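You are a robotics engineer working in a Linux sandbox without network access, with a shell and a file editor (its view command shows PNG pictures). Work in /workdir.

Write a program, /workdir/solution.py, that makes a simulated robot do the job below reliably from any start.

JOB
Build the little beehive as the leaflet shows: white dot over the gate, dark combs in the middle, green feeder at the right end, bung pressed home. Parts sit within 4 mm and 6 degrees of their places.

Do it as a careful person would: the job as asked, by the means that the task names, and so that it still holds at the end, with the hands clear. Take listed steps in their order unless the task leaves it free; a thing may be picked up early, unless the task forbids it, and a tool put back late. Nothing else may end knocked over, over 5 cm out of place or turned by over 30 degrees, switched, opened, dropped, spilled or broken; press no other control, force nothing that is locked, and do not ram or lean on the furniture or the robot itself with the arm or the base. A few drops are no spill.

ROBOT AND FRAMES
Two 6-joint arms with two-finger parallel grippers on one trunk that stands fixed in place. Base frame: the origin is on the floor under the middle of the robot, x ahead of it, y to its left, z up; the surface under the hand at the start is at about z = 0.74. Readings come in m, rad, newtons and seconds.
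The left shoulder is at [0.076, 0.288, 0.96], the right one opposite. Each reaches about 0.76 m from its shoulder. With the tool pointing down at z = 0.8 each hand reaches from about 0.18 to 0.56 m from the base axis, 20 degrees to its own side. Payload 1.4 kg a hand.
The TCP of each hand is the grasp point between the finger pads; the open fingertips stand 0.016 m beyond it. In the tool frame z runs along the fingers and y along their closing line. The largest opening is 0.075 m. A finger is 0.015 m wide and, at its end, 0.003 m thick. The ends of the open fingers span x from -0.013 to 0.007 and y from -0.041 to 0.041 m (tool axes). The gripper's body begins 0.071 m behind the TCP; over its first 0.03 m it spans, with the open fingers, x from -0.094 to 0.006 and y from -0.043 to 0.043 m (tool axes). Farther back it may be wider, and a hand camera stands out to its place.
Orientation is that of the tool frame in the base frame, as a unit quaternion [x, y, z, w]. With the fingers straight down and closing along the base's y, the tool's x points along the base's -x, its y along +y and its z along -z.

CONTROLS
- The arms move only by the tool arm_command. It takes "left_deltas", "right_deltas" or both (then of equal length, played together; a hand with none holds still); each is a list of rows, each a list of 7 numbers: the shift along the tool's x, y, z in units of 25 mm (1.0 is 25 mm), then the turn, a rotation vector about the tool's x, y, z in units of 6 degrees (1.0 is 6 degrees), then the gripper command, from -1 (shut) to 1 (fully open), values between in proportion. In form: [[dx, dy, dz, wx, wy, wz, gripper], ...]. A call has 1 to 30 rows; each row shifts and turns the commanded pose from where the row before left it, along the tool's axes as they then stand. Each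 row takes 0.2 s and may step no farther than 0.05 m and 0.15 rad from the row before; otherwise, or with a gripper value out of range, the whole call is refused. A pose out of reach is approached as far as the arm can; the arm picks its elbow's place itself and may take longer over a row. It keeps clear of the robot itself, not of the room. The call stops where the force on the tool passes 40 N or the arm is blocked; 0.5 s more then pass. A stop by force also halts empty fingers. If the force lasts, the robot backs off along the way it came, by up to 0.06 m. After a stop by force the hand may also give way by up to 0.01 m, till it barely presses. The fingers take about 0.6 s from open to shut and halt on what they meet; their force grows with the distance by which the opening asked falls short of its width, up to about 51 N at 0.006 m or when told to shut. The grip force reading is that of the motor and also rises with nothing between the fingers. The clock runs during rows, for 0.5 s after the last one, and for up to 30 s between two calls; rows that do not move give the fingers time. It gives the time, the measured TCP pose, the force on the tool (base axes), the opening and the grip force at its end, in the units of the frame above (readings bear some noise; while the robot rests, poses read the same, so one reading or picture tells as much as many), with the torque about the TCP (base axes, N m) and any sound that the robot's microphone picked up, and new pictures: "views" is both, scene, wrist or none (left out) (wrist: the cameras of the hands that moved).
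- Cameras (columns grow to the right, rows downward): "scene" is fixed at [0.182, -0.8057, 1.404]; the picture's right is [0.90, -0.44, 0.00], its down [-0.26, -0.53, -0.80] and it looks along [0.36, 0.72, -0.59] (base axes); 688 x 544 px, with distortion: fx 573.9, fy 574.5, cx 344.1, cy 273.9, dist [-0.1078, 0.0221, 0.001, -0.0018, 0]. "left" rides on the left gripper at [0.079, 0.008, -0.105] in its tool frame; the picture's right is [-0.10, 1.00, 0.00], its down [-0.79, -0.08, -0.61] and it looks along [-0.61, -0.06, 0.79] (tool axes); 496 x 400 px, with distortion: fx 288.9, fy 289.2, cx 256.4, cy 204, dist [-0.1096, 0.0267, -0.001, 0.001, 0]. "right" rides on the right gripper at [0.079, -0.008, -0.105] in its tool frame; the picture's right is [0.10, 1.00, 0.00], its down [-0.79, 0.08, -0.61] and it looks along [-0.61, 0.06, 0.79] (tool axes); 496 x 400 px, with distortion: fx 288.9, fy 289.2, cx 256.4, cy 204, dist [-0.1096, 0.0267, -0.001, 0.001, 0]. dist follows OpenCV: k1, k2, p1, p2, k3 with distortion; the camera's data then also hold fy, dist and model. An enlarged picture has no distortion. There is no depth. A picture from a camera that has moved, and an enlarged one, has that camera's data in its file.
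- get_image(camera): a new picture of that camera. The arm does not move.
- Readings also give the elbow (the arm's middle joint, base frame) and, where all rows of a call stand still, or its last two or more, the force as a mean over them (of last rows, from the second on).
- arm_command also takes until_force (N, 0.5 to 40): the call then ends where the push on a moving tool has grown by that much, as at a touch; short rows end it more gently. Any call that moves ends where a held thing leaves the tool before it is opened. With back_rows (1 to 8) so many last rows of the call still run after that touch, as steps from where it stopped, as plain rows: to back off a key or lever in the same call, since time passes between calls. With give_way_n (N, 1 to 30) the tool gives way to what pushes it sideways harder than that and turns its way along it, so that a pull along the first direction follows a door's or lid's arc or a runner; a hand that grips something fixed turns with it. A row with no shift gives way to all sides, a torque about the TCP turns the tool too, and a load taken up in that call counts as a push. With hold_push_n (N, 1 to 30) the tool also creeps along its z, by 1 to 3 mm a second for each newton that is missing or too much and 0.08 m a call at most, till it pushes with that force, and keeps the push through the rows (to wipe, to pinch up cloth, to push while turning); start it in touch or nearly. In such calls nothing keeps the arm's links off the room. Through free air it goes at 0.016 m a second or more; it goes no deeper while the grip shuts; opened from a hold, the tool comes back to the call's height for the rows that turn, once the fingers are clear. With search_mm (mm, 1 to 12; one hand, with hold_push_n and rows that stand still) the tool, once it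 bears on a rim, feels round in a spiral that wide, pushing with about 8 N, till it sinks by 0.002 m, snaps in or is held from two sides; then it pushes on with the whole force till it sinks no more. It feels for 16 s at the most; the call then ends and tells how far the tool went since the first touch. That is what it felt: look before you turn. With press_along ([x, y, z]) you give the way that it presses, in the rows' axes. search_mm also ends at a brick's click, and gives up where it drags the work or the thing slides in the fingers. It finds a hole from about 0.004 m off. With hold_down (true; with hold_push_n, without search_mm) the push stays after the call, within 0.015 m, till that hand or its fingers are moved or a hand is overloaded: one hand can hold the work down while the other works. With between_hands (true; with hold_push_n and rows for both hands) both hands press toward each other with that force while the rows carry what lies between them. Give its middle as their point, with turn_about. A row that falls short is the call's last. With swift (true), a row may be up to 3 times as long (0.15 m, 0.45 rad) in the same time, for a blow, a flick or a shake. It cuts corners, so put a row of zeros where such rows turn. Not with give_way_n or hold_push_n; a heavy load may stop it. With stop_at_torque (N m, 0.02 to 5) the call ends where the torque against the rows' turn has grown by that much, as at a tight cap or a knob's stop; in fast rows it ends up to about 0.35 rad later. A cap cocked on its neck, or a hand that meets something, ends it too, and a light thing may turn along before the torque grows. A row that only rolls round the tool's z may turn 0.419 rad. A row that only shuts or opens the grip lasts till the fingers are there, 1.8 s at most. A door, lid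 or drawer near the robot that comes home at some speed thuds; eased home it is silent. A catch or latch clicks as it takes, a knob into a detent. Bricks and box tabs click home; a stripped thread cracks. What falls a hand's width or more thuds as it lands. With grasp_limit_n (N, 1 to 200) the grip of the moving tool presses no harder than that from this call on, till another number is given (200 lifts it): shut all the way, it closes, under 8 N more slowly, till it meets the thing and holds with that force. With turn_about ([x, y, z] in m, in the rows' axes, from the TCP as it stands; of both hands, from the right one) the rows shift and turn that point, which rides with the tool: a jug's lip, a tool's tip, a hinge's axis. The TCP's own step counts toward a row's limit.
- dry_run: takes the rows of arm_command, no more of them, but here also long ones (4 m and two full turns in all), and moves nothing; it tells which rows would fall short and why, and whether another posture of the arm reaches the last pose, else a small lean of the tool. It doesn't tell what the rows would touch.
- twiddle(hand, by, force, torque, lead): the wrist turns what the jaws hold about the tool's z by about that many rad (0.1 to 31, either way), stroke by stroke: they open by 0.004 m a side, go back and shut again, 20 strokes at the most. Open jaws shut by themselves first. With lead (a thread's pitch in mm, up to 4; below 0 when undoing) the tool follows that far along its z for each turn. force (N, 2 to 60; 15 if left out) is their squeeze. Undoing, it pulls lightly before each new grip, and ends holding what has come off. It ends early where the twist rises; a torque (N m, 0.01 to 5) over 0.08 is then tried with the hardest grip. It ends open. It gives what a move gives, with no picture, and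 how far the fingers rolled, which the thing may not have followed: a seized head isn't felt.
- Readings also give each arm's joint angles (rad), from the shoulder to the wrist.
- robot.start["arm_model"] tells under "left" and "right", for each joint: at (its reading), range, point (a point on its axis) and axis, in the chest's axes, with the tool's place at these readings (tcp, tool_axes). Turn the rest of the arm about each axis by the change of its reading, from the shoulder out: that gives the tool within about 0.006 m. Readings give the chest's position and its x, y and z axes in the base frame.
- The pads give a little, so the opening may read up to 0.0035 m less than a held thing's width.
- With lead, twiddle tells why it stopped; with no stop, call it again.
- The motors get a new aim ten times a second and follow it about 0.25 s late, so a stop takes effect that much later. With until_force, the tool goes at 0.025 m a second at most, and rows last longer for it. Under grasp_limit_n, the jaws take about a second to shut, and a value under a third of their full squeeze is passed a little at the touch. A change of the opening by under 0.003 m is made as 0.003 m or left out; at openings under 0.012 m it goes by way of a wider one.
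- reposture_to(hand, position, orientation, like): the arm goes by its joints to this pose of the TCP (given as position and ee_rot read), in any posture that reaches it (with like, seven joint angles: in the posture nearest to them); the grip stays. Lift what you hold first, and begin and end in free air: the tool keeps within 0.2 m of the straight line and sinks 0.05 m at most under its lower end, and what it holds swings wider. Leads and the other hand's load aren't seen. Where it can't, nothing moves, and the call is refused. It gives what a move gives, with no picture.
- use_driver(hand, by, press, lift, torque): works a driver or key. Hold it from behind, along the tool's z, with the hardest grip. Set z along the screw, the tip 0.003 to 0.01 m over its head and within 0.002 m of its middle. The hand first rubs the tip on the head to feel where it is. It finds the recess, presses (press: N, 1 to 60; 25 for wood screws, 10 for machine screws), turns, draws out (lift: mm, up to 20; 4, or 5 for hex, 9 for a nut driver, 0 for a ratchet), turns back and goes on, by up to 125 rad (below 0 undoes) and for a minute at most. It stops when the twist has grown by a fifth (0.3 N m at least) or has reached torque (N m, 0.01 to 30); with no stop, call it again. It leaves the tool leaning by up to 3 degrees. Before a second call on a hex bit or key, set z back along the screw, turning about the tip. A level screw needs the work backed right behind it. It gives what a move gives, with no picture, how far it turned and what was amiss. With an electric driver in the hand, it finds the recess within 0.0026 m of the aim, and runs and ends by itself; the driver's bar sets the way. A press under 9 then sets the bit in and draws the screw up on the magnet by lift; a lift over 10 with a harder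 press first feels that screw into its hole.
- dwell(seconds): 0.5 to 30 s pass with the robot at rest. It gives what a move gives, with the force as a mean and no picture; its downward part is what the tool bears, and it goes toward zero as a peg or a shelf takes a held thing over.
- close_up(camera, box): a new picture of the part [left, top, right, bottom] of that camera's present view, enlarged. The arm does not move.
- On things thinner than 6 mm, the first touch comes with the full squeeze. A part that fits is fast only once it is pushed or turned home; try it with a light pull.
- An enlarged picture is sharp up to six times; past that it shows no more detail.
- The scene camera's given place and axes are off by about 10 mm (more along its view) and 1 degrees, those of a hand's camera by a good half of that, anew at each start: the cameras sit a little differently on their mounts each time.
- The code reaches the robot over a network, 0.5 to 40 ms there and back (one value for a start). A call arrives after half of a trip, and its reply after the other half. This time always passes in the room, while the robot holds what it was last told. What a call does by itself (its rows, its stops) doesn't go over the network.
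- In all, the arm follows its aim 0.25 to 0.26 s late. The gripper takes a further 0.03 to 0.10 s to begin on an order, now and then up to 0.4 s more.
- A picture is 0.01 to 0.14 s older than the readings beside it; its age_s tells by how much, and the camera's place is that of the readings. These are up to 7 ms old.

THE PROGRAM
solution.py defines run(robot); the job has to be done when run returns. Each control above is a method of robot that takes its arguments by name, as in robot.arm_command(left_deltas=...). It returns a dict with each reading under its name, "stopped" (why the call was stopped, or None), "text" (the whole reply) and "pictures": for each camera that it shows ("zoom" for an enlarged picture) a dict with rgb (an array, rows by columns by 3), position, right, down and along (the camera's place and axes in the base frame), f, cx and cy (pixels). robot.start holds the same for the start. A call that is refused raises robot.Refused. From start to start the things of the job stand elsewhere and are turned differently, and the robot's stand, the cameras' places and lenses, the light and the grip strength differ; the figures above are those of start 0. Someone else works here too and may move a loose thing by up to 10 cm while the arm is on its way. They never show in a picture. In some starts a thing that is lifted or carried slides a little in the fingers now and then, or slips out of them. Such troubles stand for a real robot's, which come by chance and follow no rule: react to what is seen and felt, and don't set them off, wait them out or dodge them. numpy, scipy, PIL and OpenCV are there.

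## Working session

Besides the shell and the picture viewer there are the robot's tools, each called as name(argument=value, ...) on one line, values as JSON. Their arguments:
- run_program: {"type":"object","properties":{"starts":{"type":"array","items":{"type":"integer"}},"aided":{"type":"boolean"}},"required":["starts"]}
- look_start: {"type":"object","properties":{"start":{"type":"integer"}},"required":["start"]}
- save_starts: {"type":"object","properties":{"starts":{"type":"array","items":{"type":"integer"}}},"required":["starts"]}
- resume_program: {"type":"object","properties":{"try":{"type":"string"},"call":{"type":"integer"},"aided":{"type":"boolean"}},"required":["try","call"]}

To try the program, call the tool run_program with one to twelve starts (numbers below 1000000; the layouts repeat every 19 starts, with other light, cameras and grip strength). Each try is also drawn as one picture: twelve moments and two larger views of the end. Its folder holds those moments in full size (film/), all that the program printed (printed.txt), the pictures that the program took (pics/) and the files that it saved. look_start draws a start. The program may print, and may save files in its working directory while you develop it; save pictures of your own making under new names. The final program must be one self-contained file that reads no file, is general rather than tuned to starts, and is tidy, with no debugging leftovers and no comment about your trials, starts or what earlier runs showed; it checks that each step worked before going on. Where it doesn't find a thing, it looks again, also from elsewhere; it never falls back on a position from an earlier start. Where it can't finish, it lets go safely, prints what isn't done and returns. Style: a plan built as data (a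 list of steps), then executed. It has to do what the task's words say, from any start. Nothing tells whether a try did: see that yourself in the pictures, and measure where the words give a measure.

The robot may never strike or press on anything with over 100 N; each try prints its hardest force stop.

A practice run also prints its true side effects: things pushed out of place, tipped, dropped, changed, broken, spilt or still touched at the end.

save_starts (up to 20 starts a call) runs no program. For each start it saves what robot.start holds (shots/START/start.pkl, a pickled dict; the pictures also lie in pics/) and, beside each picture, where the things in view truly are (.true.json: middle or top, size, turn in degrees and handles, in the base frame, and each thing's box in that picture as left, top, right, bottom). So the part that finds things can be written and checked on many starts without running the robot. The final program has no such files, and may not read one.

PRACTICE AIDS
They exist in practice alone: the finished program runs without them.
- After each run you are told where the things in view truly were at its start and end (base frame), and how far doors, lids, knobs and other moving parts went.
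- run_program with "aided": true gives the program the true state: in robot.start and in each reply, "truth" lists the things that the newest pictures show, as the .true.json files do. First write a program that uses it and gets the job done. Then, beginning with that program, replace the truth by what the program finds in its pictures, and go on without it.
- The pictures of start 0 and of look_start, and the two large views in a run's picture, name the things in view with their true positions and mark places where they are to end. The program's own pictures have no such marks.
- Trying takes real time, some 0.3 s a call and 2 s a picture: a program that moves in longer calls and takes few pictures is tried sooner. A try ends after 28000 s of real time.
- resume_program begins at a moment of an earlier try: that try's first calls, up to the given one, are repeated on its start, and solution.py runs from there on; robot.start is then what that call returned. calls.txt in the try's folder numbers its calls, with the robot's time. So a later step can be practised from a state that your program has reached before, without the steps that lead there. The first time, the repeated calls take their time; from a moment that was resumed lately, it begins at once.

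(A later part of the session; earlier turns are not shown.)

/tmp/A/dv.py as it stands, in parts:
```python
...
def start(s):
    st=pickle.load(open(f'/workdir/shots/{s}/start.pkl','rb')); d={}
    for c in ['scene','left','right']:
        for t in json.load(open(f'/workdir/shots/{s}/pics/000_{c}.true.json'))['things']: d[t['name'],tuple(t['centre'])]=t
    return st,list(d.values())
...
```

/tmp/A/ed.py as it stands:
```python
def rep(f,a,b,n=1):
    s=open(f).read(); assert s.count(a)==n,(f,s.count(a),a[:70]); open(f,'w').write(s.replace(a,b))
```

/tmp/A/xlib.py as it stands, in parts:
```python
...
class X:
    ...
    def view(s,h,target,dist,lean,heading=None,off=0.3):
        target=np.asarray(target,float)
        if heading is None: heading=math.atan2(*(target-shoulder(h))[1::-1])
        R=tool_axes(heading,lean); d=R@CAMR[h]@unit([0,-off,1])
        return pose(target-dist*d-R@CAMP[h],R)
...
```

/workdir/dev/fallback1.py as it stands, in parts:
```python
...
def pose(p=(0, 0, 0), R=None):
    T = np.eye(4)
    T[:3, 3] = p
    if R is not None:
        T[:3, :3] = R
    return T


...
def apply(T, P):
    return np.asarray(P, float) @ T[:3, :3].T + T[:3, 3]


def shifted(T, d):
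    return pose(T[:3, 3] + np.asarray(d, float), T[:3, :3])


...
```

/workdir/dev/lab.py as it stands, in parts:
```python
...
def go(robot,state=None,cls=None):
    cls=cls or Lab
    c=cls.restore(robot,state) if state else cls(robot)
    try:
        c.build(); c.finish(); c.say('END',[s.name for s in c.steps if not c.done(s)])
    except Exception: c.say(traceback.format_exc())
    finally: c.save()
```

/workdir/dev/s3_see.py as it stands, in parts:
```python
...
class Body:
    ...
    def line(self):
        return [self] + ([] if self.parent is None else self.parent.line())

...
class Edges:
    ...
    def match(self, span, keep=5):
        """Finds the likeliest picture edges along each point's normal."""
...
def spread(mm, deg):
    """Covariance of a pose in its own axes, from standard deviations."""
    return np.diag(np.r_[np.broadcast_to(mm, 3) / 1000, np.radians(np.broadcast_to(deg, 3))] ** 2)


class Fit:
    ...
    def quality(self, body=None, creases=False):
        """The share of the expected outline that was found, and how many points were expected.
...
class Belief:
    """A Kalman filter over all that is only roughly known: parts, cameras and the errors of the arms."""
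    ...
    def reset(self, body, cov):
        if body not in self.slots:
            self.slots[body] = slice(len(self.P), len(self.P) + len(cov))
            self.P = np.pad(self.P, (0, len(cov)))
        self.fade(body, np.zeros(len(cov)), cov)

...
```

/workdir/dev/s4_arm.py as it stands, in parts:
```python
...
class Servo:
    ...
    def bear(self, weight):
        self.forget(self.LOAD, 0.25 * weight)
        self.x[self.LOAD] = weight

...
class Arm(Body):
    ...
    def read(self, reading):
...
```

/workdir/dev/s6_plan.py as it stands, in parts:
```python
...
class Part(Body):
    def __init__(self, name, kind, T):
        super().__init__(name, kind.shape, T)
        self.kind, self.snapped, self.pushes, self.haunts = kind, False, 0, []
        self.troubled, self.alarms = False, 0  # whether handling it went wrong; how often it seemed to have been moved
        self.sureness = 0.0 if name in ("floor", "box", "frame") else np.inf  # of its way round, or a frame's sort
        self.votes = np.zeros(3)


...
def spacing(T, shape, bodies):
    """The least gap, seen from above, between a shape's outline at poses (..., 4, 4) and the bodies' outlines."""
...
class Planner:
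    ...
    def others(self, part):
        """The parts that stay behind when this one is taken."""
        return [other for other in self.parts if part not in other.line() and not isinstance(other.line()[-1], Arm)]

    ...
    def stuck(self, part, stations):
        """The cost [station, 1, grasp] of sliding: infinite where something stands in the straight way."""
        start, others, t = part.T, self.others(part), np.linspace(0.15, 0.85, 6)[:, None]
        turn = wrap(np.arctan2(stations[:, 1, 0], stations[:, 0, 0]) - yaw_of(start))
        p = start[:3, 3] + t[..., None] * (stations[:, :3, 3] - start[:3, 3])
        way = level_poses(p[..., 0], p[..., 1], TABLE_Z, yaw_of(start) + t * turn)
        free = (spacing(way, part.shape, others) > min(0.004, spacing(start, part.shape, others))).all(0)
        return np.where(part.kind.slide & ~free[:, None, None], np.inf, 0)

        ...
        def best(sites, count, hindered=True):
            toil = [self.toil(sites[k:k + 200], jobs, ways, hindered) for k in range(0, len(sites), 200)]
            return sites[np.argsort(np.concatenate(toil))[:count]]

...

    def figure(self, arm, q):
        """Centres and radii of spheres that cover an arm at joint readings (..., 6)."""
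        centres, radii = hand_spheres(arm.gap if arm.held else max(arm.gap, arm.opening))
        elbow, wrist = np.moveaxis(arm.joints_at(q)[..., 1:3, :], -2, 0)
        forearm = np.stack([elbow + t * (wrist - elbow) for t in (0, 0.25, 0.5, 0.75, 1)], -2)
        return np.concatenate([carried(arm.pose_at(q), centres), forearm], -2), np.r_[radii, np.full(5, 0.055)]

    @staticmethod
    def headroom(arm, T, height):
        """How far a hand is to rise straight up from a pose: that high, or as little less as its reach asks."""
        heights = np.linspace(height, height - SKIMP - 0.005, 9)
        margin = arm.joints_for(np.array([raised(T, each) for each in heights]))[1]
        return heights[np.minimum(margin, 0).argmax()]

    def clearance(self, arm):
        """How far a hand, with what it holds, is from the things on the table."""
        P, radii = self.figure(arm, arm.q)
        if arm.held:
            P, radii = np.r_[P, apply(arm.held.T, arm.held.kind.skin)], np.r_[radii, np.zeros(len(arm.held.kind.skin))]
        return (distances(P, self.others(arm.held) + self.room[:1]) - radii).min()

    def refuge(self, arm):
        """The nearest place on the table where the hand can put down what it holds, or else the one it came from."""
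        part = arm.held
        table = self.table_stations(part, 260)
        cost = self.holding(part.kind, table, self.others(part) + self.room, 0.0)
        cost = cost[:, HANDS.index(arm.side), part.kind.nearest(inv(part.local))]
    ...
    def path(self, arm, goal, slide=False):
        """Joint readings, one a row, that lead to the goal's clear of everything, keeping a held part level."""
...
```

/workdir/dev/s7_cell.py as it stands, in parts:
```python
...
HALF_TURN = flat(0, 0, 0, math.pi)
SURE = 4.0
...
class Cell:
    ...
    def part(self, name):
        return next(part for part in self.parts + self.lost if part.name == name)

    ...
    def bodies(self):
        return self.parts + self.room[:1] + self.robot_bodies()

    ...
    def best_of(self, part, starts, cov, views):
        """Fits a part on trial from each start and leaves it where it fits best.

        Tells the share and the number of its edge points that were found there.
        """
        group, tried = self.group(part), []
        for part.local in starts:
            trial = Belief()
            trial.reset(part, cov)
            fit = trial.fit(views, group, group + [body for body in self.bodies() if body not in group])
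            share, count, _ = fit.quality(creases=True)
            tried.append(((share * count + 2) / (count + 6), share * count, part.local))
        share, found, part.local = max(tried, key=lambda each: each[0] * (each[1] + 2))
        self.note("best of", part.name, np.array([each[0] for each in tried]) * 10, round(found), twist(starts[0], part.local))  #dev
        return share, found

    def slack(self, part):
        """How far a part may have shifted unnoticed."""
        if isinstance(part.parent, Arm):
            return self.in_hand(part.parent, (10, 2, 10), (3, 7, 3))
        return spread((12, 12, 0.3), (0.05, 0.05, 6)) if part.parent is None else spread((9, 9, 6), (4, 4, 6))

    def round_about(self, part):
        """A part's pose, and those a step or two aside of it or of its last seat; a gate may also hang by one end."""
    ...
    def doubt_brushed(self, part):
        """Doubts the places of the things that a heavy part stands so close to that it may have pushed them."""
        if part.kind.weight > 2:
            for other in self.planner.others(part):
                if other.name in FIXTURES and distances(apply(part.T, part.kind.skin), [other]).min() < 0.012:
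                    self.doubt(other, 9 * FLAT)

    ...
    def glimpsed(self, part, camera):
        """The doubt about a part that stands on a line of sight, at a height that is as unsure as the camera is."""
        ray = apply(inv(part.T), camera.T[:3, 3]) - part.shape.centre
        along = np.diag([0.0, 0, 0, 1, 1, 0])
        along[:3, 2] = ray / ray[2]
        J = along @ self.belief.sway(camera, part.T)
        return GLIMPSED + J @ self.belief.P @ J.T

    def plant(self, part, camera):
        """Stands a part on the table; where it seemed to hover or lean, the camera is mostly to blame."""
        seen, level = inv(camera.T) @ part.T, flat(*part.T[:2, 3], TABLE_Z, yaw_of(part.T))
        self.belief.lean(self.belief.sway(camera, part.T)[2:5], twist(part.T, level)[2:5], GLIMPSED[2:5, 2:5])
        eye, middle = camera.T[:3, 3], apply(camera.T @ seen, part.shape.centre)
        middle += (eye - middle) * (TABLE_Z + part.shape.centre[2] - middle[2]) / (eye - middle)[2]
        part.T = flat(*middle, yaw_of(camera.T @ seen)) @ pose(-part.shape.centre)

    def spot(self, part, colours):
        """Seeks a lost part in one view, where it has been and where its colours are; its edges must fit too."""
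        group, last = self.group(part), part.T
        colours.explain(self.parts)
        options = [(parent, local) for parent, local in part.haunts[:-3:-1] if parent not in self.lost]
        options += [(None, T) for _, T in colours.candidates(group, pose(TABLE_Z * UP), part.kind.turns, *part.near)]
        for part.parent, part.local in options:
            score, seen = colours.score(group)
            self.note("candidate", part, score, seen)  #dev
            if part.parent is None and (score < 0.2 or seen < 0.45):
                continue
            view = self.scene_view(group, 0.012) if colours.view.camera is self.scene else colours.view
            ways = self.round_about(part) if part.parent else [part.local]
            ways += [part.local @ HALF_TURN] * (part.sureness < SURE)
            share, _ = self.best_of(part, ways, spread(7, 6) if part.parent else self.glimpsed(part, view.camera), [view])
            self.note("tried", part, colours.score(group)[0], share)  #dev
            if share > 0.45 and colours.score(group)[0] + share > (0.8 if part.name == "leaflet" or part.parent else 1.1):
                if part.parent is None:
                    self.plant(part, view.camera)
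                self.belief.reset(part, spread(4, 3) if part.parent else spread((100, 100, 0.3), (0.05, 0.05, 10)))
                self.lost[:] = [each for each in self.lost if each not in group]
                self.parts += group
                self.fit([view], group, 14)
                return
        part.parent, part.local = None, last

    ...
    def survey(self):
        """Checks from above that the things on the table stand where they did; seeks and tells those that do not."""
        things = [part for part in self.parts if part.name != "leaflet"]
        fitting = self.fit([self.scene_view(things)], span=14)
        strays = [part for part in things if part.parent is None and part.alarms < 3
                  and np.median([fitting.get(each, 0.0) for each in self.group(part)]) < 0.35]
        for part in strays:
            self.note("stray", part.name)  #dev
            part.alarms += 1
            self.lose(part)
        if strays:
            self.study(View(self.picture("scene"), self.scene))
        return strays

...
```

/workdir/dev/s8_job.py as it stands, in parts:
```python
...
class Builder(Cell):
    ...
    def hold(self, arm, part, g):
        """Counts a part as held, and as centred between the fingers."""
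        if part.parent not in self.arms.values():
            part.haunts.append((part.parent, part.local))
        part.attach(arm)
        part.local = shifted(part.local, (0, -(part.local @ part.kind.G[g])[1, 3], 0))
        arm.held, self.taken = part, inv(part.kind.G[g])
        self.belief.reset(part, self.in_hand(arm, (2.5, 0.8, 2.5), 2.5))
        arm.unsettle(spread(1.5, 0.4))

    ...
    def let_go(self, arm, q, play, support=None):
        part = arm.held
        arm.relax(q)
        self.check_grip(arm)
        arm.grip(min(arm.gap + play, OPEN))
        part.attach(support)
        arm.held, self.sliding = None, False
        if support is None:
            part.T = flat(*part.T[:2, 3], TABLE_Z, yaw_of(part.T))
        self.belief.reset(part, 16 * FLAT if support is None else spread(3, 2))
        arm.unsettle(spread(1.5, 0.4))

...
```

View /tmp/s.png

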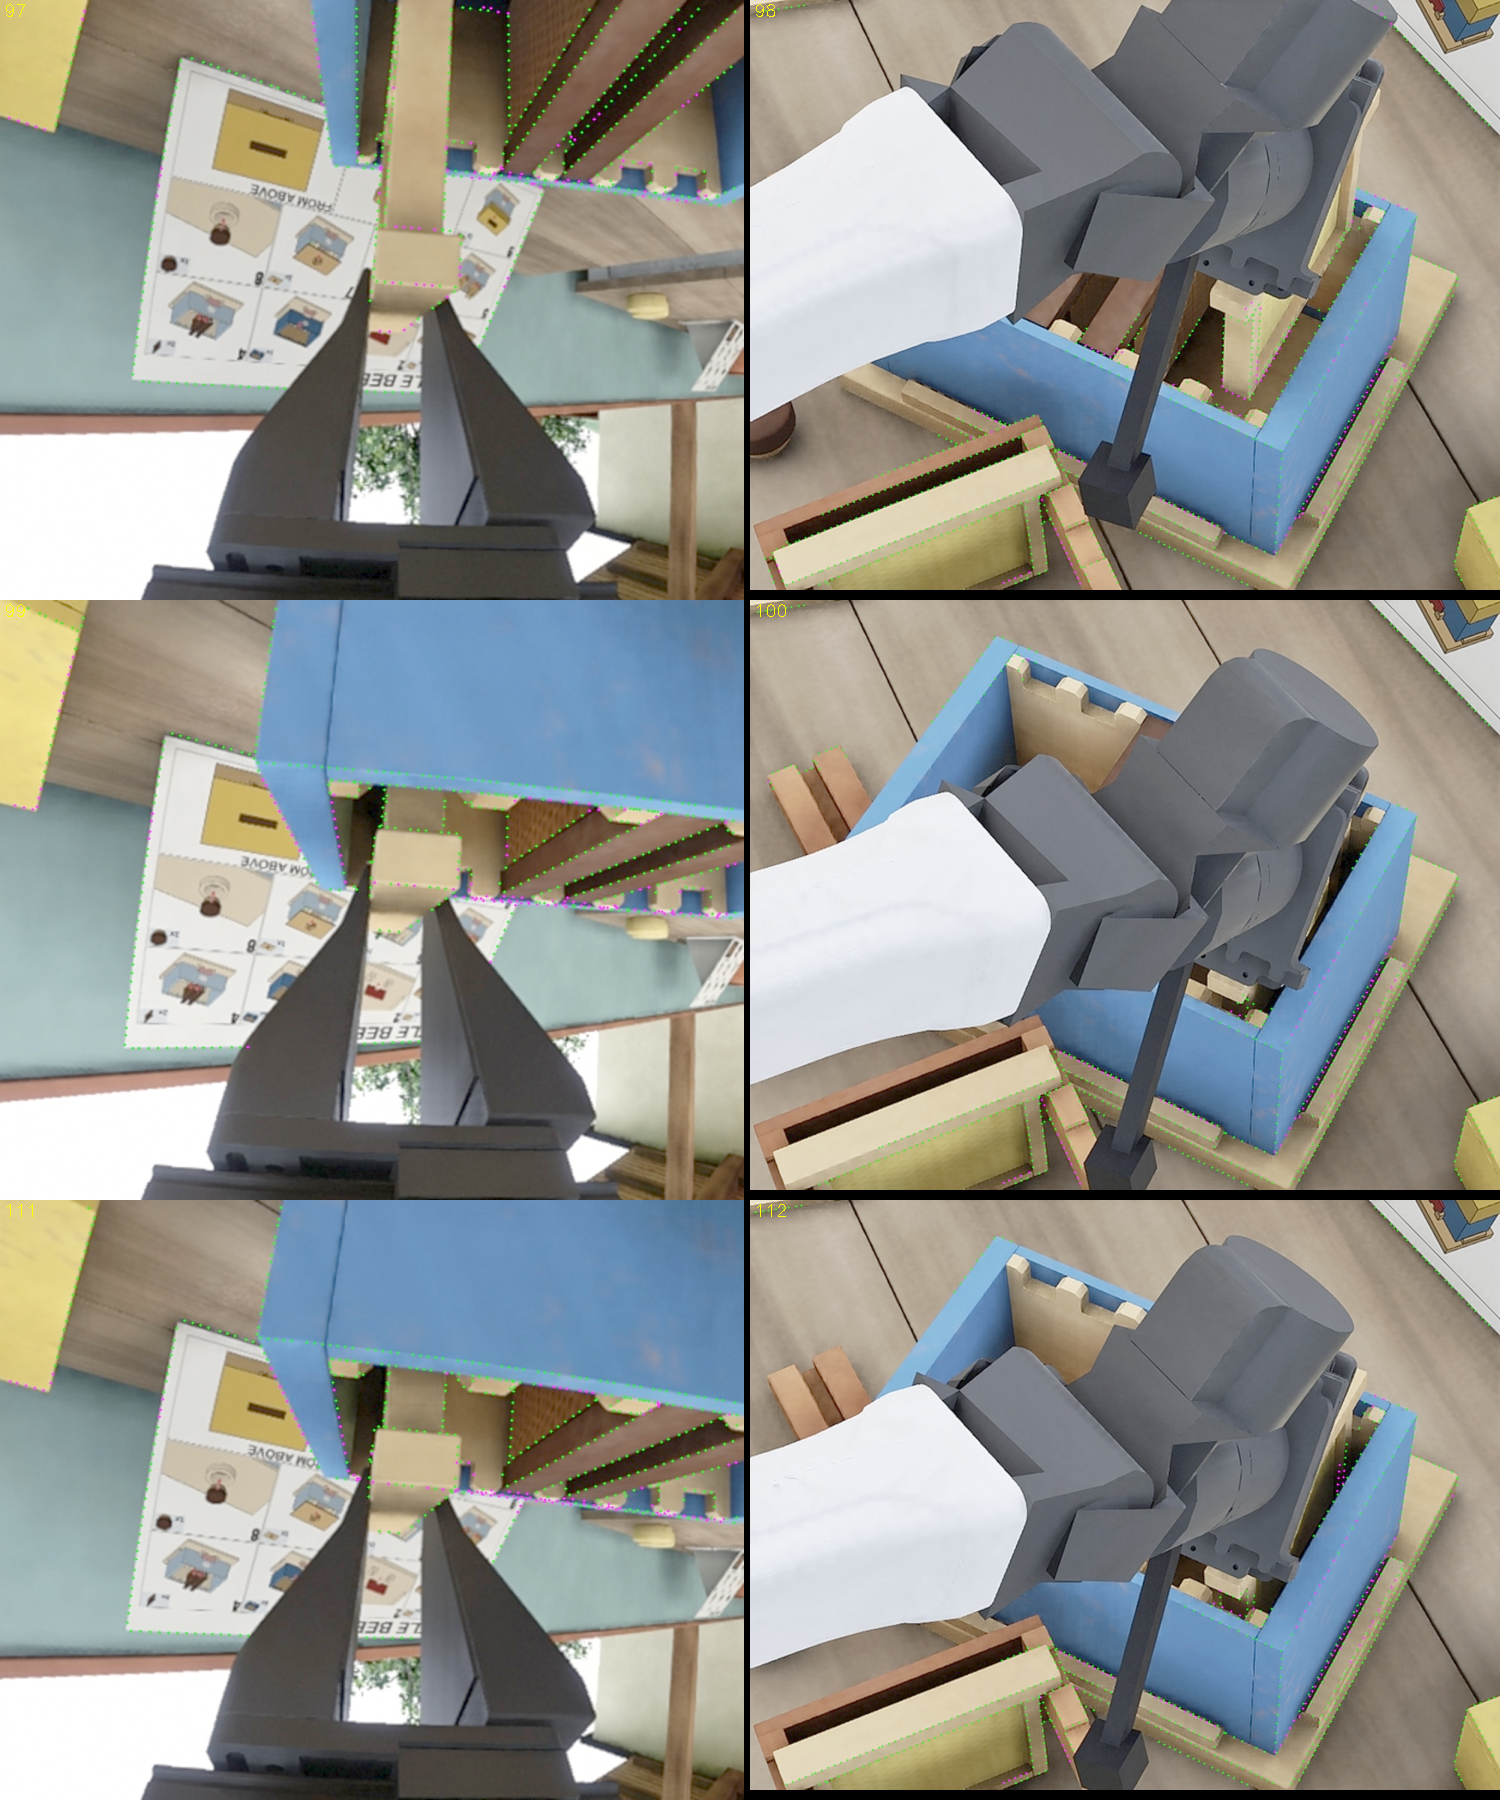

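```bash
cd /workdir/dev; for r in "2134 50 92" "2133 127 152" "2131 493 520"; do set -- $r; echo == $1; awk -v a=$2 -v b=$3 '{n=substr($1,2)+0; if(n>=a && n<=b) print}' ../runs/045_start$1/log.txt | grep -v "sides" | cut -c1-170; done; sed -n 1,60p s2_shape.py
```

```text
== 2134
[50 149s 184]   o25 com:0.5/28/0.4 
[50 149s 184] ROUTE gate (444,116,746,93) l35[0 0]>(544,1,759,104) 0.7
[53 162s 190]   o26 cro:0.6/34/0.3 
[53 162s 190] stray crown board
[54 162s 191]   o27  
[54 162s 192] candidate crown board (460,406,739,98) 0.83 0.50
[55 162s 193] best of crown board [9.5] 272 [-1.   0.8  0.2  0.   0.2 -0. ]
[55 162s 193] tried crown board (460,405,740,98) 0.83 0.95
[55 162s 193]   o28  
[55 162s 193] MISHAP something has been moved
[56 162s 194]   o29 cro:0.5/33/0.3 
[56 162s 194] stray crown board
[57 162s 195]   o30  
[57 162s 196] candidate crown board (460,405,740,98) 0.82 0.50
[58 162s 198] best of crown board [9.5] 267 [ 0.2 -0.1 -0.2  0.1  0.1 -0. ]
[58 162s 198] tried crown board (460,405,740,98) 0.82 0.95
[58 162s 198]   o31  
[61 170s 202]   o32  left[ 1.3 -1.4 -1.4  0.   0.  -0.2] 
[61 170s 202] best of gate [8.4] 104 [-0.  0.  0.  0. -0.  0.]
[61 170s 202] best of gate [8.6 8.5 8.4 8.4 8.4 8.4 8.3 8.4 7.7] 104 [-0.1 -0.   0.  -0.   0.  -0. ]
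[68 197s 216]   o34  righ[ 2.9 -0.8  2.2 -0.1  0.5 -0.2] 
[71 215s 225] ROUTE gate (444,116,745,93) l35[0 0]>(544,2,759,104) 0.7
[74 225s 231]   o36 cro:0.5/33/0.3 
[74 225s 231] stray crown board
[75 225s 232]   o37  
[75 225s 233] candidate crown board (459,405,740,98) 0.82 0.51
[76 225s 234] best of crown board [9.4] 263 [ 0.2 -0.1 -0.1  0.1  0.1 -0. ]
[76 225s 234] tried crown board (459,405,740,98) 0.82 0.94
[76 225s 234]   o38  
[76 225s 234] MISHAP something has been moved
[77 225s 235]   o39 com:0.5/27/0.4 cro:0.5/33/0.3 
[80 232s 239]   o40  
[87 259s 252]   o42  
[90 278s 261] ROUTE gate (444,116,745,93) l35[0 0]>(544,2,759,104) 0.7
== 2133
[127 330s 318]   o57  
[127 330s 318] ROUTE comb (400,-356,749,84) r54[ 0 14]>(592,42,769,104) 1.7
[132 355s 330]   o58 cro:0.7/48/0.3 
[132 355s 330] stray crown board
[133 355s 331]   o59 com:0.1/12/0.4 
[133 355s 331] candidate crown board (414,338,740,86) 0.81 0.38
[133 355s 331] candidate crown board (420,343,740,92) 0.77 0.43
[133 355s 331] candidate crown board (397,382,740,24) 0.61 0.47
[134 355s 333] best of crown board [2.] 42 [-4.8 -3.7 -0.5 -0.2 -0.2 -2.1]
[134 355s 333] tried crown board (394,377,739,22) 0.64 0.20
[134 355s 333] candidate crown board (427,397,740,32) 0.42 0.61
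[135 355s 333] best of crown board [1.6] 43 [-5.3 -8.7 -1.   0.   0.5 -3.9]
[135 355s 333] tried crown board (428,387,739,28) 0.44 0.16
[135 355s 333] MISHAP something has been moved
[136 355s 334]   o60  
[138 363s 338]   o61 com:0.1/12/0.4 
[138 363s 339] candidate crown board (414,338,740,86) 0.81 0.38
[138 363s 339] candidate crown board (427,351,740,92) 0.63 0.49
[139 363s 340] best of crown board [9.2] 188 [-11.9  14.5   0.3   0.2   0.1  -5.9]
[139 363s 340] tried crown board (413,338,740,86) 0.80 0.92
[139 363s 340]   o62  
[145 385s 351]   o63  
[151 410s 364]   o65  
[151 410s 364] best of comb [8.4] 145 [ 0.  0. -0. -0. -0.  0.]
[151 410s 365] best of comb [8.4 8.5 8.4 8.5 8.4 8.5 8.3] 147 [ 0.7  0.4  0.2  0.  -0.3  0.1]
[152 416s 368] ROUTE comb (399,-355,749,84) r54[ 0 14]>(592,42,768,104) 1.7
== 2131
[493 893s 983]   o178 fou:0.1/10/0.3 
[493 893s 983] ROUTE crown board (512,384,740,76) l45[-6 -2]>(599,-47,868,-53) 1.5
[499 919s 998]   o179 fou:0.1/10/0.3 cro:0.5/29/0.3 
[499 919s 998] stray crown board
[500 919s 999]   o180  
[500 919s 999] candidate crown board (512,384,740,76) 0.93 0.43
[500 919s 999] candidate crown board (509,389,740,80) 0.96 0.41
[500 919s 999] candidate crown board (532,351,740,0) 0.44 0.72
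[501 919s 1000] best of crown board [2.1] 58 [ 10.3 -10.3  -3.8   2.1  -0.6  -7.9]
[501 919s 1000] tried crown board (543,340,736,-8) 0.37 0.21
[501 919s 1000] candidate crown board (501,335,740,80) 0.50 0.65
[502 919s 1001] best of crown board [4.4] 115 [11.8  0.4  1.6 -0.   0.2 -3.6]
[502 919s 1001] tried crown board (503,347,742,76) 0.57 0.44
[502 919s 1001] MISHAP something has been moved
[503 919s 1002]   o181  
[506 931s 1010]   o182  
[506 931s 1010] candidate crown board (512,384,740,76) 0.81 1.00
[507 931s 1012] best of crown board [9.7] 313 [-2.3 -0.3  1.6  0.   0.2  0. ]
[507 931s 1012] tried crown board (511,382,741,76) 0.80 0.97
[507 931s 1012]   o183  
[510 939s 1017]   o184 box:0.5/32/0.4 
[516 961s 1031]   o186  
[519 977s 1039] ROUTE crown board (512,383,740,76) l45[-6 -2]>(599,-46,868,-53) 1.5
from s1_kin import *  #dev
from scipy.spatial import ConvexHull

# ---------------------------------------------------------------- solid models (mm)

TABLE_Z = 0.74
RACK_SLOTS = 41 * (np.arange(6) - 2.5)
ANY, TABLE, PINE, BLUE, YELLOW, RED, GREEN, DARK, TEAK, WHITE, BLACK, WAX, CORK, BAR = range(14)


def block(x, y, z, stuff):
    return np.array([[i, j, k] for i in x for j in y for k in z], float), stuff


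def prism(axis, span, outline, stuff):
    """A convex outline in the other two axes, drawn out along the given one."""
    return np.array([np.insert(np.array(p, float), axis, s) for s in span for p in outline]), stuff


def circle(radius, n=24):
    a = 2 * math.pi * np.arange(n + 1) / n
    return radius * np.c_[np.cos(a), np.sin(a)]


def mirrored(solids, axis):
    flip = np.where(np.arange(3) == axis, -1.0, 1.0)
    return solids + [(v * flip, stuff) for v, stuff in solids]


class Shape:
    """A union of convex solids: can be hit by rays, and knows points along its edges.

    A solid is its corners with one material, or with one for the faces across each axis.
    """

    def __init__(self, solids, spacing=0.0015):
        self.verts = np.vstack([v for v, _ in solids]) / 1000
        planes, owner, edges, first = [], [], [], 0
        for index, (v, _) in enumerate(solids):
            v = v / 1000
            faces = ConvexHull(v).equations
            faces = faces[np.unique(np.round(faces, 5) + 0.0, axis=0, return_index=True)[1]]
            on = np.abs(v @ faces[:, :3].T + faces[:, 3]) < 1e-7
            for i, j in zip(*np.nonzero(np.triu(on.astype(int) @ on.T.astype(int), 1) >= 2)):
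                a, b = np.nonzero(on[i] & on[j])[0][:2]
                edges.append((first + i, first + j, len(owner) + a, len(owner) + b))
            planes.append(faces)
            owner += [index] * len(faces)
            first += len(v)
        self.planes, self.owner = np.vstack(planes), np.array(owner)
        self.starts = np.nonzero(np.diff(self.owner, prepend=-1))[0]
        self.stuff = np.array([np.broadcast_to(stuff, 3) for _, stuff in solids])[self.owner, np.abs(self.planes[:, :3]).argmax(1)]
        self.lo, self.hi = self.verts.min(0), self.verts.max(0)
        self.centre, self.radius = (self.lo + self.hi) / 2, np.linalg.norm(self.hi - self.lo) / 2
        self.corners = block(*zip(self.lo, self.hi), ANY)[0]
        self.edges = np.array(edges)
        start = self.verts[self.edges[:, 0]]
        along = self.verts[self.edges[:, 1]] - start
        count = np.maximum(1, (np.linalg.norm(along, axis=1) / spacing).astype(int))
        edge = np.repeat(np.arange(len(edges)), count)
```

```bash
cd /workdir/runs; for f in 04*/log.txt 03[6-9]*/log.txt; do grep -B1 -A2 "\] stray" $f | grep -v "^--" | cut -c1-130 | sed "s|^|${f:0:13} |"; done | head -90; sed -n 60,92p ../dev/s2_shape.py; cat ../dev/s5_find.py
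```

```text
043_start2117 [505 1020s 1170]   o211  
043_start2117 [505 1020s 1170] stray rack
043_start2117 [506 1020s 1172]   o212  
043_start2117 [506 1020s 1173] candidate rack (522,-291,740,87) 0.40 1.00
043_start2126 [722 1552s 1581]   o259  
043_start2126 [722 1552s 1581] stray roof
043_start2126 [723 1552s 1583]   o260  
043_start2126 [723 1552s 1585] candidate roof (698,-339,739,80) 0.48 0.83
043_start2130 [65 203s 223]   o29 cro:0.5/22/0.3 
043_start2130 [65 203s 223] stray crown board
043_start2130 [66 203s 224]   o30 com:0.3/24/0.3 BAD comb
043_start2130 [66 203s 224]   o31  
044_start2126 [489 992s 870]   o172  
044_start2126 [489 992s 870] stray roof
044_start2126 [490 992s 872]   o173  
044_start2126 [490 992s 872] candidate roof (699,-338,739,80) 0.47 0.84
044_start2126 [516 1071s 921]   o182 roo:0.6/132/0.1 roof[ 3.4 -1.2  1.2 -0.2  1.3 10.2] 
044_start2126 [516 1071s 921] stray roof
044_start2126 [517 1071s 922]   o183  
044_start2126 [517 1071s 923] candidate roof (723,-345,741,102) 0.62 0.87
045_start2131 [499 919s 998]   o179 fou:0.1/10/0.3 cro:0.5/29/0.3 
045_start2131 [499 919s 998] stray crown board
045_start2131 [500 919s 999]   o180  
045_start2131 [500 919s 999] candidate crown board (512,384,740,76) 0.93 0.43
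045_start2132 [83 205s 238]   o37 cro:0.6/34/0.3 
045_start2132 [83 205s 238] stray crown board
045_start2132 [84 205s 239]   o38  
045_start2132 [84 205s 240] candidate crown board (467,389,740,100) 0.75 0.56
045_start2132 [501 1040s 972]   o214  
045_start2132 [501 1040s 972] stray gate block
045_start2132 [502 1040s 973]   o215 cro:0.4/28/0.4 
045_start2132 [502 1040s 974] candidate gate block (470,195,739,62) -0.15 0.71
045_start2132 [572 1269s 1126]   o245  
045_start2132 [572 1269s 1126] stray gate block
045_start2132 [573 1269s 1127]   o246 fee:0.3/11/0.4 
045_start2132 [573 1269s 1128] candidate gate block (470,195,739,62) -0.15 0.71
045_start2132 [643 1496s 1284]   o275  
045_start2132 [643 1496s 1284] stray gate block
045_start2132 [644 1496s 1285]   o276 fee:0.3/11/0.4 
045_start2132 [644 1496s 1286] candidate gate block (470,195,740,62) -0.14 0.71
045_start2133 [132 355s 330]   o58 cro:0.7/48/0.3 
045_start2133 [132 355s 330] stray crown board
045_start2133 [133 355s 331]   o59 com:0.1/12/0.4 
045_start2133 [133 355s 331] candidate crown board (414,338,740,86) 0.81 0.38
045_start2133 [291 643s 615]   o133 cro:0.7/49/0.3 
045_start2133 [291 643s 615] stray crown board
045_start2133 [292 643s 616]   o134  
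045_start2133 [292 643s 617] candidate crown board (414,338,740,86) 0.80 0.39
045_start2134 [53 162s 190]   o26 cro:0.6/34/0.3 
045_start2134 [53 162s 190] stray crown board
045_start2134 [54 162s 191]   o27  
045_start2134 [54 162s 192] candidate crown board (460,406,739,98) 0.83 0.50
045_start2134 [56 162s 194]   o29 cro:0.5/33/0.3 
045_start2134 [56 162s 194] stray crown board
045_start2134 [57 162s 195]   o30  
045_start2134 [57 162s 196] candidate crown board (460,405,740,98) 0.82 0.50
045_start2134 [74 225s 231]   o36 cro:0.5/33/0.3 
045_start2134 [74 225s 231] stray crown board
045_start2134 [75 225s 232]   o37  
045_start2134 [75 225s 233] candidate crown board (459,405,740,98) 0.82 0.51
045_start2136 [453 906s 960]   o208  
045_start2136 [453 906s 960] stray rack
045_start2136 [454 906s 961]   o209  
045_start2136 [454 906s 962] candidate rack (522,-291,740,87) 0.51 1.00
        edge = np.repeat(np.arange(len(edges)), count)
        part = np.concatenate([(np.arange(n) + 0.5) / n for n in count])
        points = start[edge] + part[:, None] * along[edge]
        normals = self.planes[self.edges[edge, 2:], :3]
        keep = self.depth(points + 5e-5 * normals.sum(1)) > 0
        self.edge, self.part, self.points = edge[keep], part[keep], points[keep]
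        self.normals, self.tangent = normals[keep], unit(along)[self.edge]
        turn = np.abs(unit(along) @ unit(along).T)
        joined = np.linalg.norm(self.verts[self.edges[:, :2]][:, None, :, None] - self.verts[self.edges[:, :2]][:, None], axis=-1) < 1e-6
        curved = (joined.any((2, 3)) & (turn > 0.93) & (turn < 0.995)).any(1)
        self.to_end = (np.minimum(part, 1 - part) * np.linalg.norm(along, axis=1)[edge] + curved[edge])[keep]
        self.spacing = spacing

    def depth(self, P):
        """Roughly the distance of points from the shape; negative inside."""
        d = P @ self.planes[:, :3].T + self.planes[:, 3]
        return np.maximum.reduceat(d, self.starts, axis=1).min(1)

    def hit(self, origin, rays):
        """Distance along each ray and the index of the face that it meets first."""
        a = (self.planes[:, :3] @ origin + self.planes[:, 3]).astype(np.float32)
        b = (rays @ self.planes[:, :3].T).astype(np.float32)
        t = -a / np.where(np.abs(b) < 1e-9, 1e-9, b)
        entering = np.where(b <= -1e-9, t, -9.0)
        enter = np.maximum.reduceat(entering, self.starts, axis=1)
        leave = np.minimum.reduceat(np.where(b > -1e-9, t, 9.0), self.starts, axis=1)
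        enter[(enter > leave) | (enter < 0)] = np.inf
        solid = enter.argmin(1)
        face = np.where(self.owner == solid[:, None], entering, -99.0).argmax(1)
        return enter[np.arange(len(rays)), solid], face


def floor_shape():
from s4_arm import *  #dev

# ---------------------------------------------------------------- searching pictures by colour

# Lit and shaded looks of each material beside the table: log(red/green), log(blue/green), log(green), and their spreads.
LOOKS = np.array([
    (TABLE, 0, 0, -0.03, 0.05, 0.06, 0.25), (TABLE, -0.03, 0.02, -0.5, 0.06, 0.07, 0.25),
    (PINE, -0.03, -0.07, 0.46, 0.06, 0.07, 0.14), (PINE, 0.04, -0.2, 0, 0.06, 0.07, 0.3),
    (CORK, 0.08, -0.22, -0.2, 0.08, 0.08, 0.4), (BLUE, -0.6, 0.5, -0.05, 0.13, 0.13, 0.6),
    (YELLOW, -0.06, -0.43, 0.5, 0.07, 0.1, 0.2), (YELLOW, 0.03, -0.65, 0.05, 0.08, 0.12, 0.35),
    (RED, 1.05, 0.05, -1, 0.25, 0.15, 0.5), (GREEN, -0.79, -0.25, 0.29, 0.15, 0.12, 0.3),
    (GREEN, -0.6, -0.3, -0.7, 0.2, 0.15, 0.7), (DARK, 0.22, -0.03, -0.66, 0.08, 0.08, 0.25),
    (DARK, 0.26, -0.18, -1.5, 0.15, 0.15, 0.45), (TEAK, 0.28, -0.2, -0.3, 0.09, 0.07, 0.35),
    (WHITE, -0.14, 0.19, 0.5, 0.07, 0.08, 0.28), (WAX, 0.12, -0.56, -0.6, 0.1, 0.15, 0.55),
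    (ANY, -0.32, 0.19, -0.2, 0.06, 0.05, 0.5)])
MIDDLE, REACH = np.array([0.64, 0.05]), np.array([0.4, 0.66])  # the area in which things may stand


def pixels(lo, hi, step):
    return np.stack(np.meshgrid(np.arange(lo[0], hi[0], step), np.arange(lo[1], hi[1], step)), -1)


def on_table(eye, rays):
    return eye + rays * ((TABLE_Z - eye[2]) / np.minimum(rays[:, 2:], -0.02))


class Colours:
    """Which material each pixel of a view shows, and where the known things leave that unexplained."""
    STEP = 2

    def __init__(self, view, clutter):
        self.view, self.stance, self.eye = view, view.camera.T, view.camera.T[:3, 3]
        uv = pixels((0, 0), view.size, self.STEP)
        self.size, self.uv = uv.shape[:2], uv.reshape(-1, 2)
        rays, colour = view.rays(self.uv), view.soft[::self.STEP, ::self.STEP].reshape(-1, 3)
        hidden = cast(self.eye, rays, clutter)[0].reshape(self.size).astype(np.float32)
        self.hidden = cv2.erode(hidden, np.ones((5, 5))).ravel()
        xy = on_table(self.eye, rays)[:, :2]
        bare = (np.abs(xy - MIDDLE) < REACH - 0.1).all(1) & np.isinf(self.hidden) & (suits(tones(colour), TABLE) > 0.6)
        c = np.log(colour + 12) - np.log((np.median(colour[bare], 0) if bare.sum() > 300 else [138, 120, 97]) + np.array(12))
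        c = np.c_[c[:, 0] - c[:, 1], c[:, 2] - c[:, 1], c[:, 1]]
        like = np.zeros((BAR + 1, len(c)), np.float32)
        for stuff, *look in LOOKS:
            like[int(stuff)] = np.maximum(like[int(stuff)], np.exp(-0.5 * (((c - look[:3]) / look[3:]) ** 2).sum(1)))
        self.like = like / (like.max(0) + 0.02)
        self.like[BAR] = self.like[[PINE, GREEN, DARK]].max(0)
        self.like[ANY] = 0.4
        top = cv2.erode((self.like[TABLE] > 0.8).reshape(self.size).astype(np.uint8), np.ones((4, 4))).ravel() > 0
        top &= (np.abs(xy - MIDDLE) < REACH + 0.08).all(1)
        self.table = np.r_[xy[top], MIDDLE + 0.05 * np.eye(3, 2)]
        self.rim = ConvexHull(self.table).equations

    def explain(self, known):
        """Counts what the known bodies cover as explained, but for where their colours are wrong."""
        self.eye = self.view.camera.T[:3, 3]
        t, stuff, _, _ = cast(self.eye, self.view.rays(self.uv), known)
        self.near = np.minimum(t + 0.01, self.hidden)
        self.gain = self.like - np.maximum(self.like[stuff, np.arange(len(t))], 0.4)
        self.gain[ANY], self.gain[TABLE] = 0.0, 0.6 * np.where(np.isinf(t), self.gain[TABLE], 0.0)

    def lookup(self, P):
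        """The pixels of points (..., 3), and whether they are in sight."""
        uv, z = self.view.project(P)
        cell = np.clip(np.rint(uv / self.STEP).astype(int), 0, np.array(self.size[::-1]) - 1)
        index = cell[..., 1] * self.size[1] + cell[..., 0]
        return index, self.view.inside(uv, 0) & (z > 0.02) & (np.linalg.norm(P - self.eye, axis=-1) < self.near[index])

    def rate(self, P, stuff):
        """For points (..., n, 3): how much better their materials suit the picture than what is known."""
        index, seen = self.lookup(P)
        return self.gain[stuff, index] * seen

    def template(self, group, T):
        """Points that the view would show of a body with its riders at a pose, and of the table round them.

        Gives the points, their materials and the area that each stands for.
        """
        group[0].T = T
        corners = np.vstack([apply(body.T, body.shape.corners) for body in group])
        axes = np.linalg.svd([corners.mean(0) - self.eye])[2]
        Q = (corners - self.eye) @ axes.T
        lo, hi = (Q[:, 1:] / Q[:, :1]).min(0), (Q[:, 1:] / Q[:, :1]).max(0)
        step = math.sqrt(np.prod(hi - lo)) / 22
        grid = pixels(lo - 3 * step, hi + 3 * step, step)
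        rays = unit(np.insert(grid.reshape(-1, 2), 0, 1.0, axis=1) @ axes) * np.sign(Q[0, 0])
        t, stuff, _, who = cast(self.eye, rays, group)
        near = cv2.dilate((who >= 0).reshape(grid.shape[:2]).astype(np.uint8), np.ones((5, 5))).ravel() > 0
        P = np.where((who >= 0)[:, None], self.eye + np.minimum(t, 9)[:, None] * rays, on_table(self.eye, rays))
        return P[near], np.where(who >= 0, stuff, TABLE)[near], (step * Q[:, 0].mean()) ** 2

    def score(self, group):
        """The mean gain over what is in sight of a body and its riders, and the share that is in sight."""
        P, stuff, _ = self.template(group, group[0].T)
        seen = self.lookup(P[stuff > TABLE])[1]
        return self.rate(P, stuff).sum() / max(seen.sum(), 1), seen.sum() / max(len(seen), 1)

    def candidates(self, group, rest, turns, centre, reach, count=3):
        """The likeliest poses, with their gains, of a body that stands as `rest` does within reach of a point."""
        step = max(0.008, group[0].shape.radius / 9)
        grid = np.pad(pixels(centre - reach, centre + reach, step).reshape(-1, 2), ((0, 0), (0, 1)))
        uv, z = self.view.project(grid + TABLE_Z * UP)
        beyond = (grid[:, :2] @ self.rim[:, :2].T + self.rim[:, 2]).max(1)
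        grid = grid[self.view.inside(uv, 0) & (z > 0.05) & (beyond < 5 * step)]
        if not len(grid):
            return []

        def gains(at, yaw, shifts, most):
            P, stuff, area = self.template(group, flat(*at, yaw) @ rest)
            few = np.random.default_rng(0).permutation(len(P))[:most]
            return area * len(P) * self.rate(P[few] + shifts[:, None], stuff[few]).mean(1)

        yaws = np.arange(0, 2 * math.pi / turns - 0.01, math.radians(20))
        rough, tiles = np.zeros((len(yaws), len(grid))), (grid - grid.min(0)) // (0.28, 0.45, 1) @ (1, 10, 0)
        for tile in tiles == np.unique(tiles)[:, None]:
            middle = grid[tile].mean(0)
            rough[:, tile] = [gains(middle, yaw, grid[tile] - middle, 170) for yaw in yaws]
        found, near = [], np.pad(pixels((-2, -2), (2.1, 2.1), 0.5).reshape(-1, 2), ((0, 0), (0, 1))) * step
        for _ in range(count):
            k, peak = np.unravel_index(rough.argmax(), rough.shape)
            if rough[k, peak] <= 0:
                break
            rough[:, np.linalg.norm(grid - grid[peak], axis=1) < 4 * step] = 0
            turned = yaws[k] + np.radians([-16, -8, 0, 8, 16])
            fine = np.array([gains(grid[peak], yaw, near, 600) for yaw in turned])
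            k, best = np.unravel_index(fine.argmax(), fine.shape)
            found.append((fine.max(), flat(*(grid[peak] + near[best]), turned[k]) @ rest))
        return sorted(found, key=lambda option: -option[0])
```

```bash
cd /workdir/runs; python3 - <<'E'
import glob,pickle,re
n=0
for f in sorted(glob.glob('0[2-4]*/log.txt')):
    L=open(f,errors='ignore').read().split('\n'); last=''; g=0; k=0
    for l in L:
        m=re.match(r'\[(\d+) (\d+)s \d+\] (\S+) ?(.*)',l)
        if not m: continue
        if m[3]=='ROUTE': last=m[4][:60]
        if m[3]=='gap': g=int(m[1]); gt=int(m[2]); k+=1
        if m[3]=='MISHAP' and ('left the tool' in l or 'slipped' in l): print(f[:14],m[1],'calls since grip',int(m[1])-g,'s',int(m[2])-gt,m[4][:18],'|',last)
    n+=k
print(n,'grips',len(glob.glob('0[2-4]*/log.txt')))
E
```

```text
020_start55/lo 125 calls since grip 4 s 7 stopped in row 10  | box (707,371,740,11) l45[-34 -66]>(633,-37,758,-72) 1.6
020_start55/lo 138 calls since grip 1 s 1 stopped in row 7 ( | box (704,268,740,5) l62[-34 -66]>(633,-37,758,-72) 2.5
021_start73/lo 113 calls since grip 7 s 14 stopped in row 5 ( | box (695,456,782,4) >(733,483,740,5)l54[-34 -66]>(691,8,758,
023_start62/lo 719 calls since grip 1 s 1 stopped in row 5 ( | crown board (406,336,740,87) l45[5 4]>(594,34,866,105) 1.0
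023_start62/lo 721 calls since grip 3 s 15 the crown board sl | crown board (411,338,773,87) >(594,34,866,105) 0.5
023_start64/lo 428 calls since grip 4 s 4 stopped in row 8 ( | roof (658,-129,739,103) l70[32  0]~15>(560,183,856,103) 8.0
023_start66/lo 197 calls since grip 1 s 2 stopped in row 5 ( | foundation (386,-266,749,94) r62[ 0 14]>(636,29,770,159) 9.7
023_start66/lo 339 calls since grip 4 s 8 stopped in row 8 ( | crown board (362,378,739,92) l35[4 2]>(558,58,868,159) 0.5
030_start72/lo 111 calls since grip 1 s 2 stopped in row 8 ( | comb (453,-406,749,85) r54[0 0]>(548,12,769,165) 1.3
032_start1013/ 130 calls since grip 1 s 2 stopped in row 7 ( | comb (405,-367,749,90) r54[ 0 28]>(623,39,769,104) 2.2
033_start2001/ 373 calls since grip 1 s 1 stopped in row 3 ( | roof (602,-274,739,101) r45[-32   0]~-40=(350,-60,920,80)l70
033_start2003/ 131 calls since grip 1 s 2 stopped in row 6 ( | comb (518,-396,749,87) r54[0 0]>(621,-3,769,136) 1.4
033_start2011/ 459 calls since grip 4 s 7 stopped in row 5 ( | crown board (515,396,739,89) l54[1 8]>(671,19,868,66) 1.8
039_start2111/ 389 calls since grip 1 s 2 stopped in row 5 ( | comb (400,-371,749,89) r54[0 0]>(561,-26,769,165) 1.4
042_start2111/ 130 calls since grip 1 s 2 stopped in row 5 ( | comb (399,-371,749,89) r54[0 0]>(553,18,769,82) 1.4
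042_start2115/ 288 calls since grip 1 s 2 stopped in row 5 ( | feeder (414,-245,749,90) r54[0 0]>(652,-62,769,106) 1.4
043_start2130/ 158 calls since grip 1 s 2 stopped in row 6 ( | comb (396,-375,749,89) r54[0 0]>(544,16,769,80) 1.4
045_start2132/ 360 calls since grip 4 s 11 stopped in row 20  | crown board (468,390,740,100) l45[6 2]>(575,31,868,120) 0.9
045_start2135/ 93 calls since grip 1 s 2 stopped in row 9 ( | box (671,515,740,-94) l45[111   0]>(575,193,758,-68) 4.2
045_start2135/ 155 calls since grip 1 s 2 stopped in row 5 ( | comb (446,-222,748,93) r70[ 0 28]>(569,207,769,112) 6.5
816 grips 82
```

```bash
cd /workdir/dev; cat > /tmp/e1.py <<'E'
from ed import rep
rep('s7_cell.py','''        """Fits a part on trial from each start and leaves it where it fits best.

        Tells the share and the number of its edge points that were found there.
        """
        group, tried = self.group(part), []
        for part.local in starts:
            trial = Belief()
            trial.reset(part, cov)
            fit = trial.fit(views, group, group + [body for body in self.bodies() if body not in group])
            share, count, _ = fit.quality(creases=True)
            tried.append(((share * count + 2) / (count + 6), share * count, part.local))
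''','''        """Fits a part on trial from each start and leaves it where it fits best, but never in the place of another.

        Tells the share and the number of its edge points that were found there.
        """
        group, tried = self.group(part), []
        taken = np.array([apply(other.T, other.shape.centre) for other in self.parts + self.room if other not in group + part.line()])
        for part.local in starts:
            trial = Belief()
            trial.reset(part, cov)
            fit = trial.fit(views, group, group + [body for body in self.bodies() if body not in group])
            share, count, _ = fit.quality(creases=True)
            share *= np.linalg.norm(taken - apply(part.T, part.shape.centre), axis=1).min() > 0.011
            tried.append(((share * count + 2) / (count + 6), share * count, part.local))
''')
rep('s7_cell.py','''        return spread((12, 12, 0.3), (0.05, 0.05, 6)) if part.parent is None else spread((9, 9, 6), (4, 4, 6))
''','''        return spread((12, 12, 0.3), (0.05, 0.05, 6)) if self.lies_flat(part) else spread((9, 9, 6), (4, 4, 6))
''')
rep('s7_cell.py','''    def slack(self, part):
''','''    def lies_flat(self, part):
        """Whether a part is sure to lie on the bare table; one that fell may have landed on something."""
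        return part.parent is None and not (part.fallen and spacing(part.T, part.shape, self.planner.others(part)) < 0.01)

    def slack(self, part):
''')
rep('s7_cell.py','''    def spot(self, part, colours):
''','''    @staticmethod
    def leaning(part, eye):
        """The poses in which a part that seems to lie flat would lean on something."""
        middle, poses = pose(part.shape.centre), []
        for tilt, heading in itertools.product((0.12, 0.3), np.radians(range(0, 360, 45))):
            T = part.T @ middle @ pose(R=rz(heading) @ ry(tilt) @ rz(-heading)) @ inv(middle)
            ray = eye - T[:3, 3]
            poses.append(shifted(T, ray / ray[2] * (TABLE_Z - apply(T, part.shape.corners)[:, 2].min())))
        return poses

    def spot(self, part, colours):
''')
rep('s7_cell.py','''            ways = self.round_about(part) if part.parent else [part.local]
            ways += [part.local @ HALF_TURN] * (part.sureness < SURE)
            share, _ = self.best_of(part, ways, spread(7, 6) if part.parent else self.glimpsed(part, view.camera), [view])
''','''            level, ways = self.lies_flat(part), [part.local] + [part.local @ HALF_TURN] * (part.sureness < SURE)
            if not level:
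                ways += self.round_about(part)[1:] if part.parent else self.leaning(part, view.camera.T[:3, 3])
            share, _ = self.best_of(part, ways, self.glimpsed(part, view.camera) if level else spread(7, 6), [view])
''')
rep('s7_cell.py','''                if part.parent is None:
                    self.plant(part, view.camera)
                self.belief.reset(part, spread(4, 3) if part.parent else spread((100, 100, 0.3), (0.05, 0.05, 10)))
''','''                if level:
                    self.plant(part, view.camera)
                self.belief.reset(part, spread((100, 100, 0.3), (0.05, 0.05, 10)) if level else spread(4 if part.parent else 8, 3))
''')
rep('s7_cell.py','''for each in self.group(part)]) < 0.35]''','''for each in self.group(part)]) < 0.25]''')
rep('s7_cell.py','''        if part.kind.weight > 2:
            for other''','''        if part.kind.weight > 2 or part.fallen:
            for other''')
rep('s7_cell.py','''that a heavy part stands so close to''','''that a heavy or fallen part is so close to''')
rep('s6_plan.py','''        self.troubled, self.alarms = False, 0  # whether handling it went wrong; how often it seemed to have been moved
''','''        self.troubled, self.fallen = False, False  # whether handling it went wrong; whether it lies where it slipped to
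        self.alarms = 0  # how often it seemed to have been moved
''')
rep('s6_plan.py','''spacing(start, part.shape, others))).all(0)
''','''spacing(start, part.shape, others))).all(0) & (start[2, 2] > 0.998)
''')
rep('s8_job.py','''        arm.held, self.taken = part, inv(part.kind.G[g])
''','''        arm.held, self.taken, part.fallen = part, inv(part.kind.G[g]), False
''')
rep('s8_job.py','''                arm.held, self.sliding = None, False
                arm.servo.bear(0.0)
''','''                arm.held, self.sliding, part.fallen = None, False, True
                arm.servo.bear(0.0)
''')
E
PYTHONPATH=.:$PYTHONPATH python3 /tmp/e1.py; grep -n "fallen" s*.py | wc -l; ls ../runs/045_start2132/*.pkl; cat > ../solution.py <<'E'
import sys; sys.path.insert(0,'/workdir/dev')
from lab import *
def run(robot):
    go(robot,'/workdir/runs/045_start2132/state346.pkl')
E
```

```text
6
../runs/045_start2132/log.pkl
../runs/045_start2132/snaps.pkl
../runs/045_start2132/state105.pkl
../runs/045_start2132/state131.pkl
../runs/045_start2132/state172.pkl
../runs/045_start2132/state204.pkl
../runs/045_start2132/state251.pkl
../runs/045_start2132/state284.pkl
../runs/045_start2132/state31.pkl
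../runs/045_start2132/state314.pkl
../runs/045_start2132/state346.pkl
../runs/045_start2132/state368.pkl
../runs/045_start2132/state395.pkl
../runs/045_start2132/state421.pkl
../runs/045_start2132/state448.pkl
../runs/045_start2132/state475.pkl
../runs/045_start2132/state53.pkl
../runs/045_start2132/state54.pkl
../runs/045_start2132/state555.pkl
../runs/045_start2132/state627.pkl
../runs/045_start2132/state698.pkl
../runs/045_start2132/state726.pkl
../runs/045_start2132/state752.pkl
../runs/045_start2132/state779.pkl
../runs/045_start2132/state85.pkl
```

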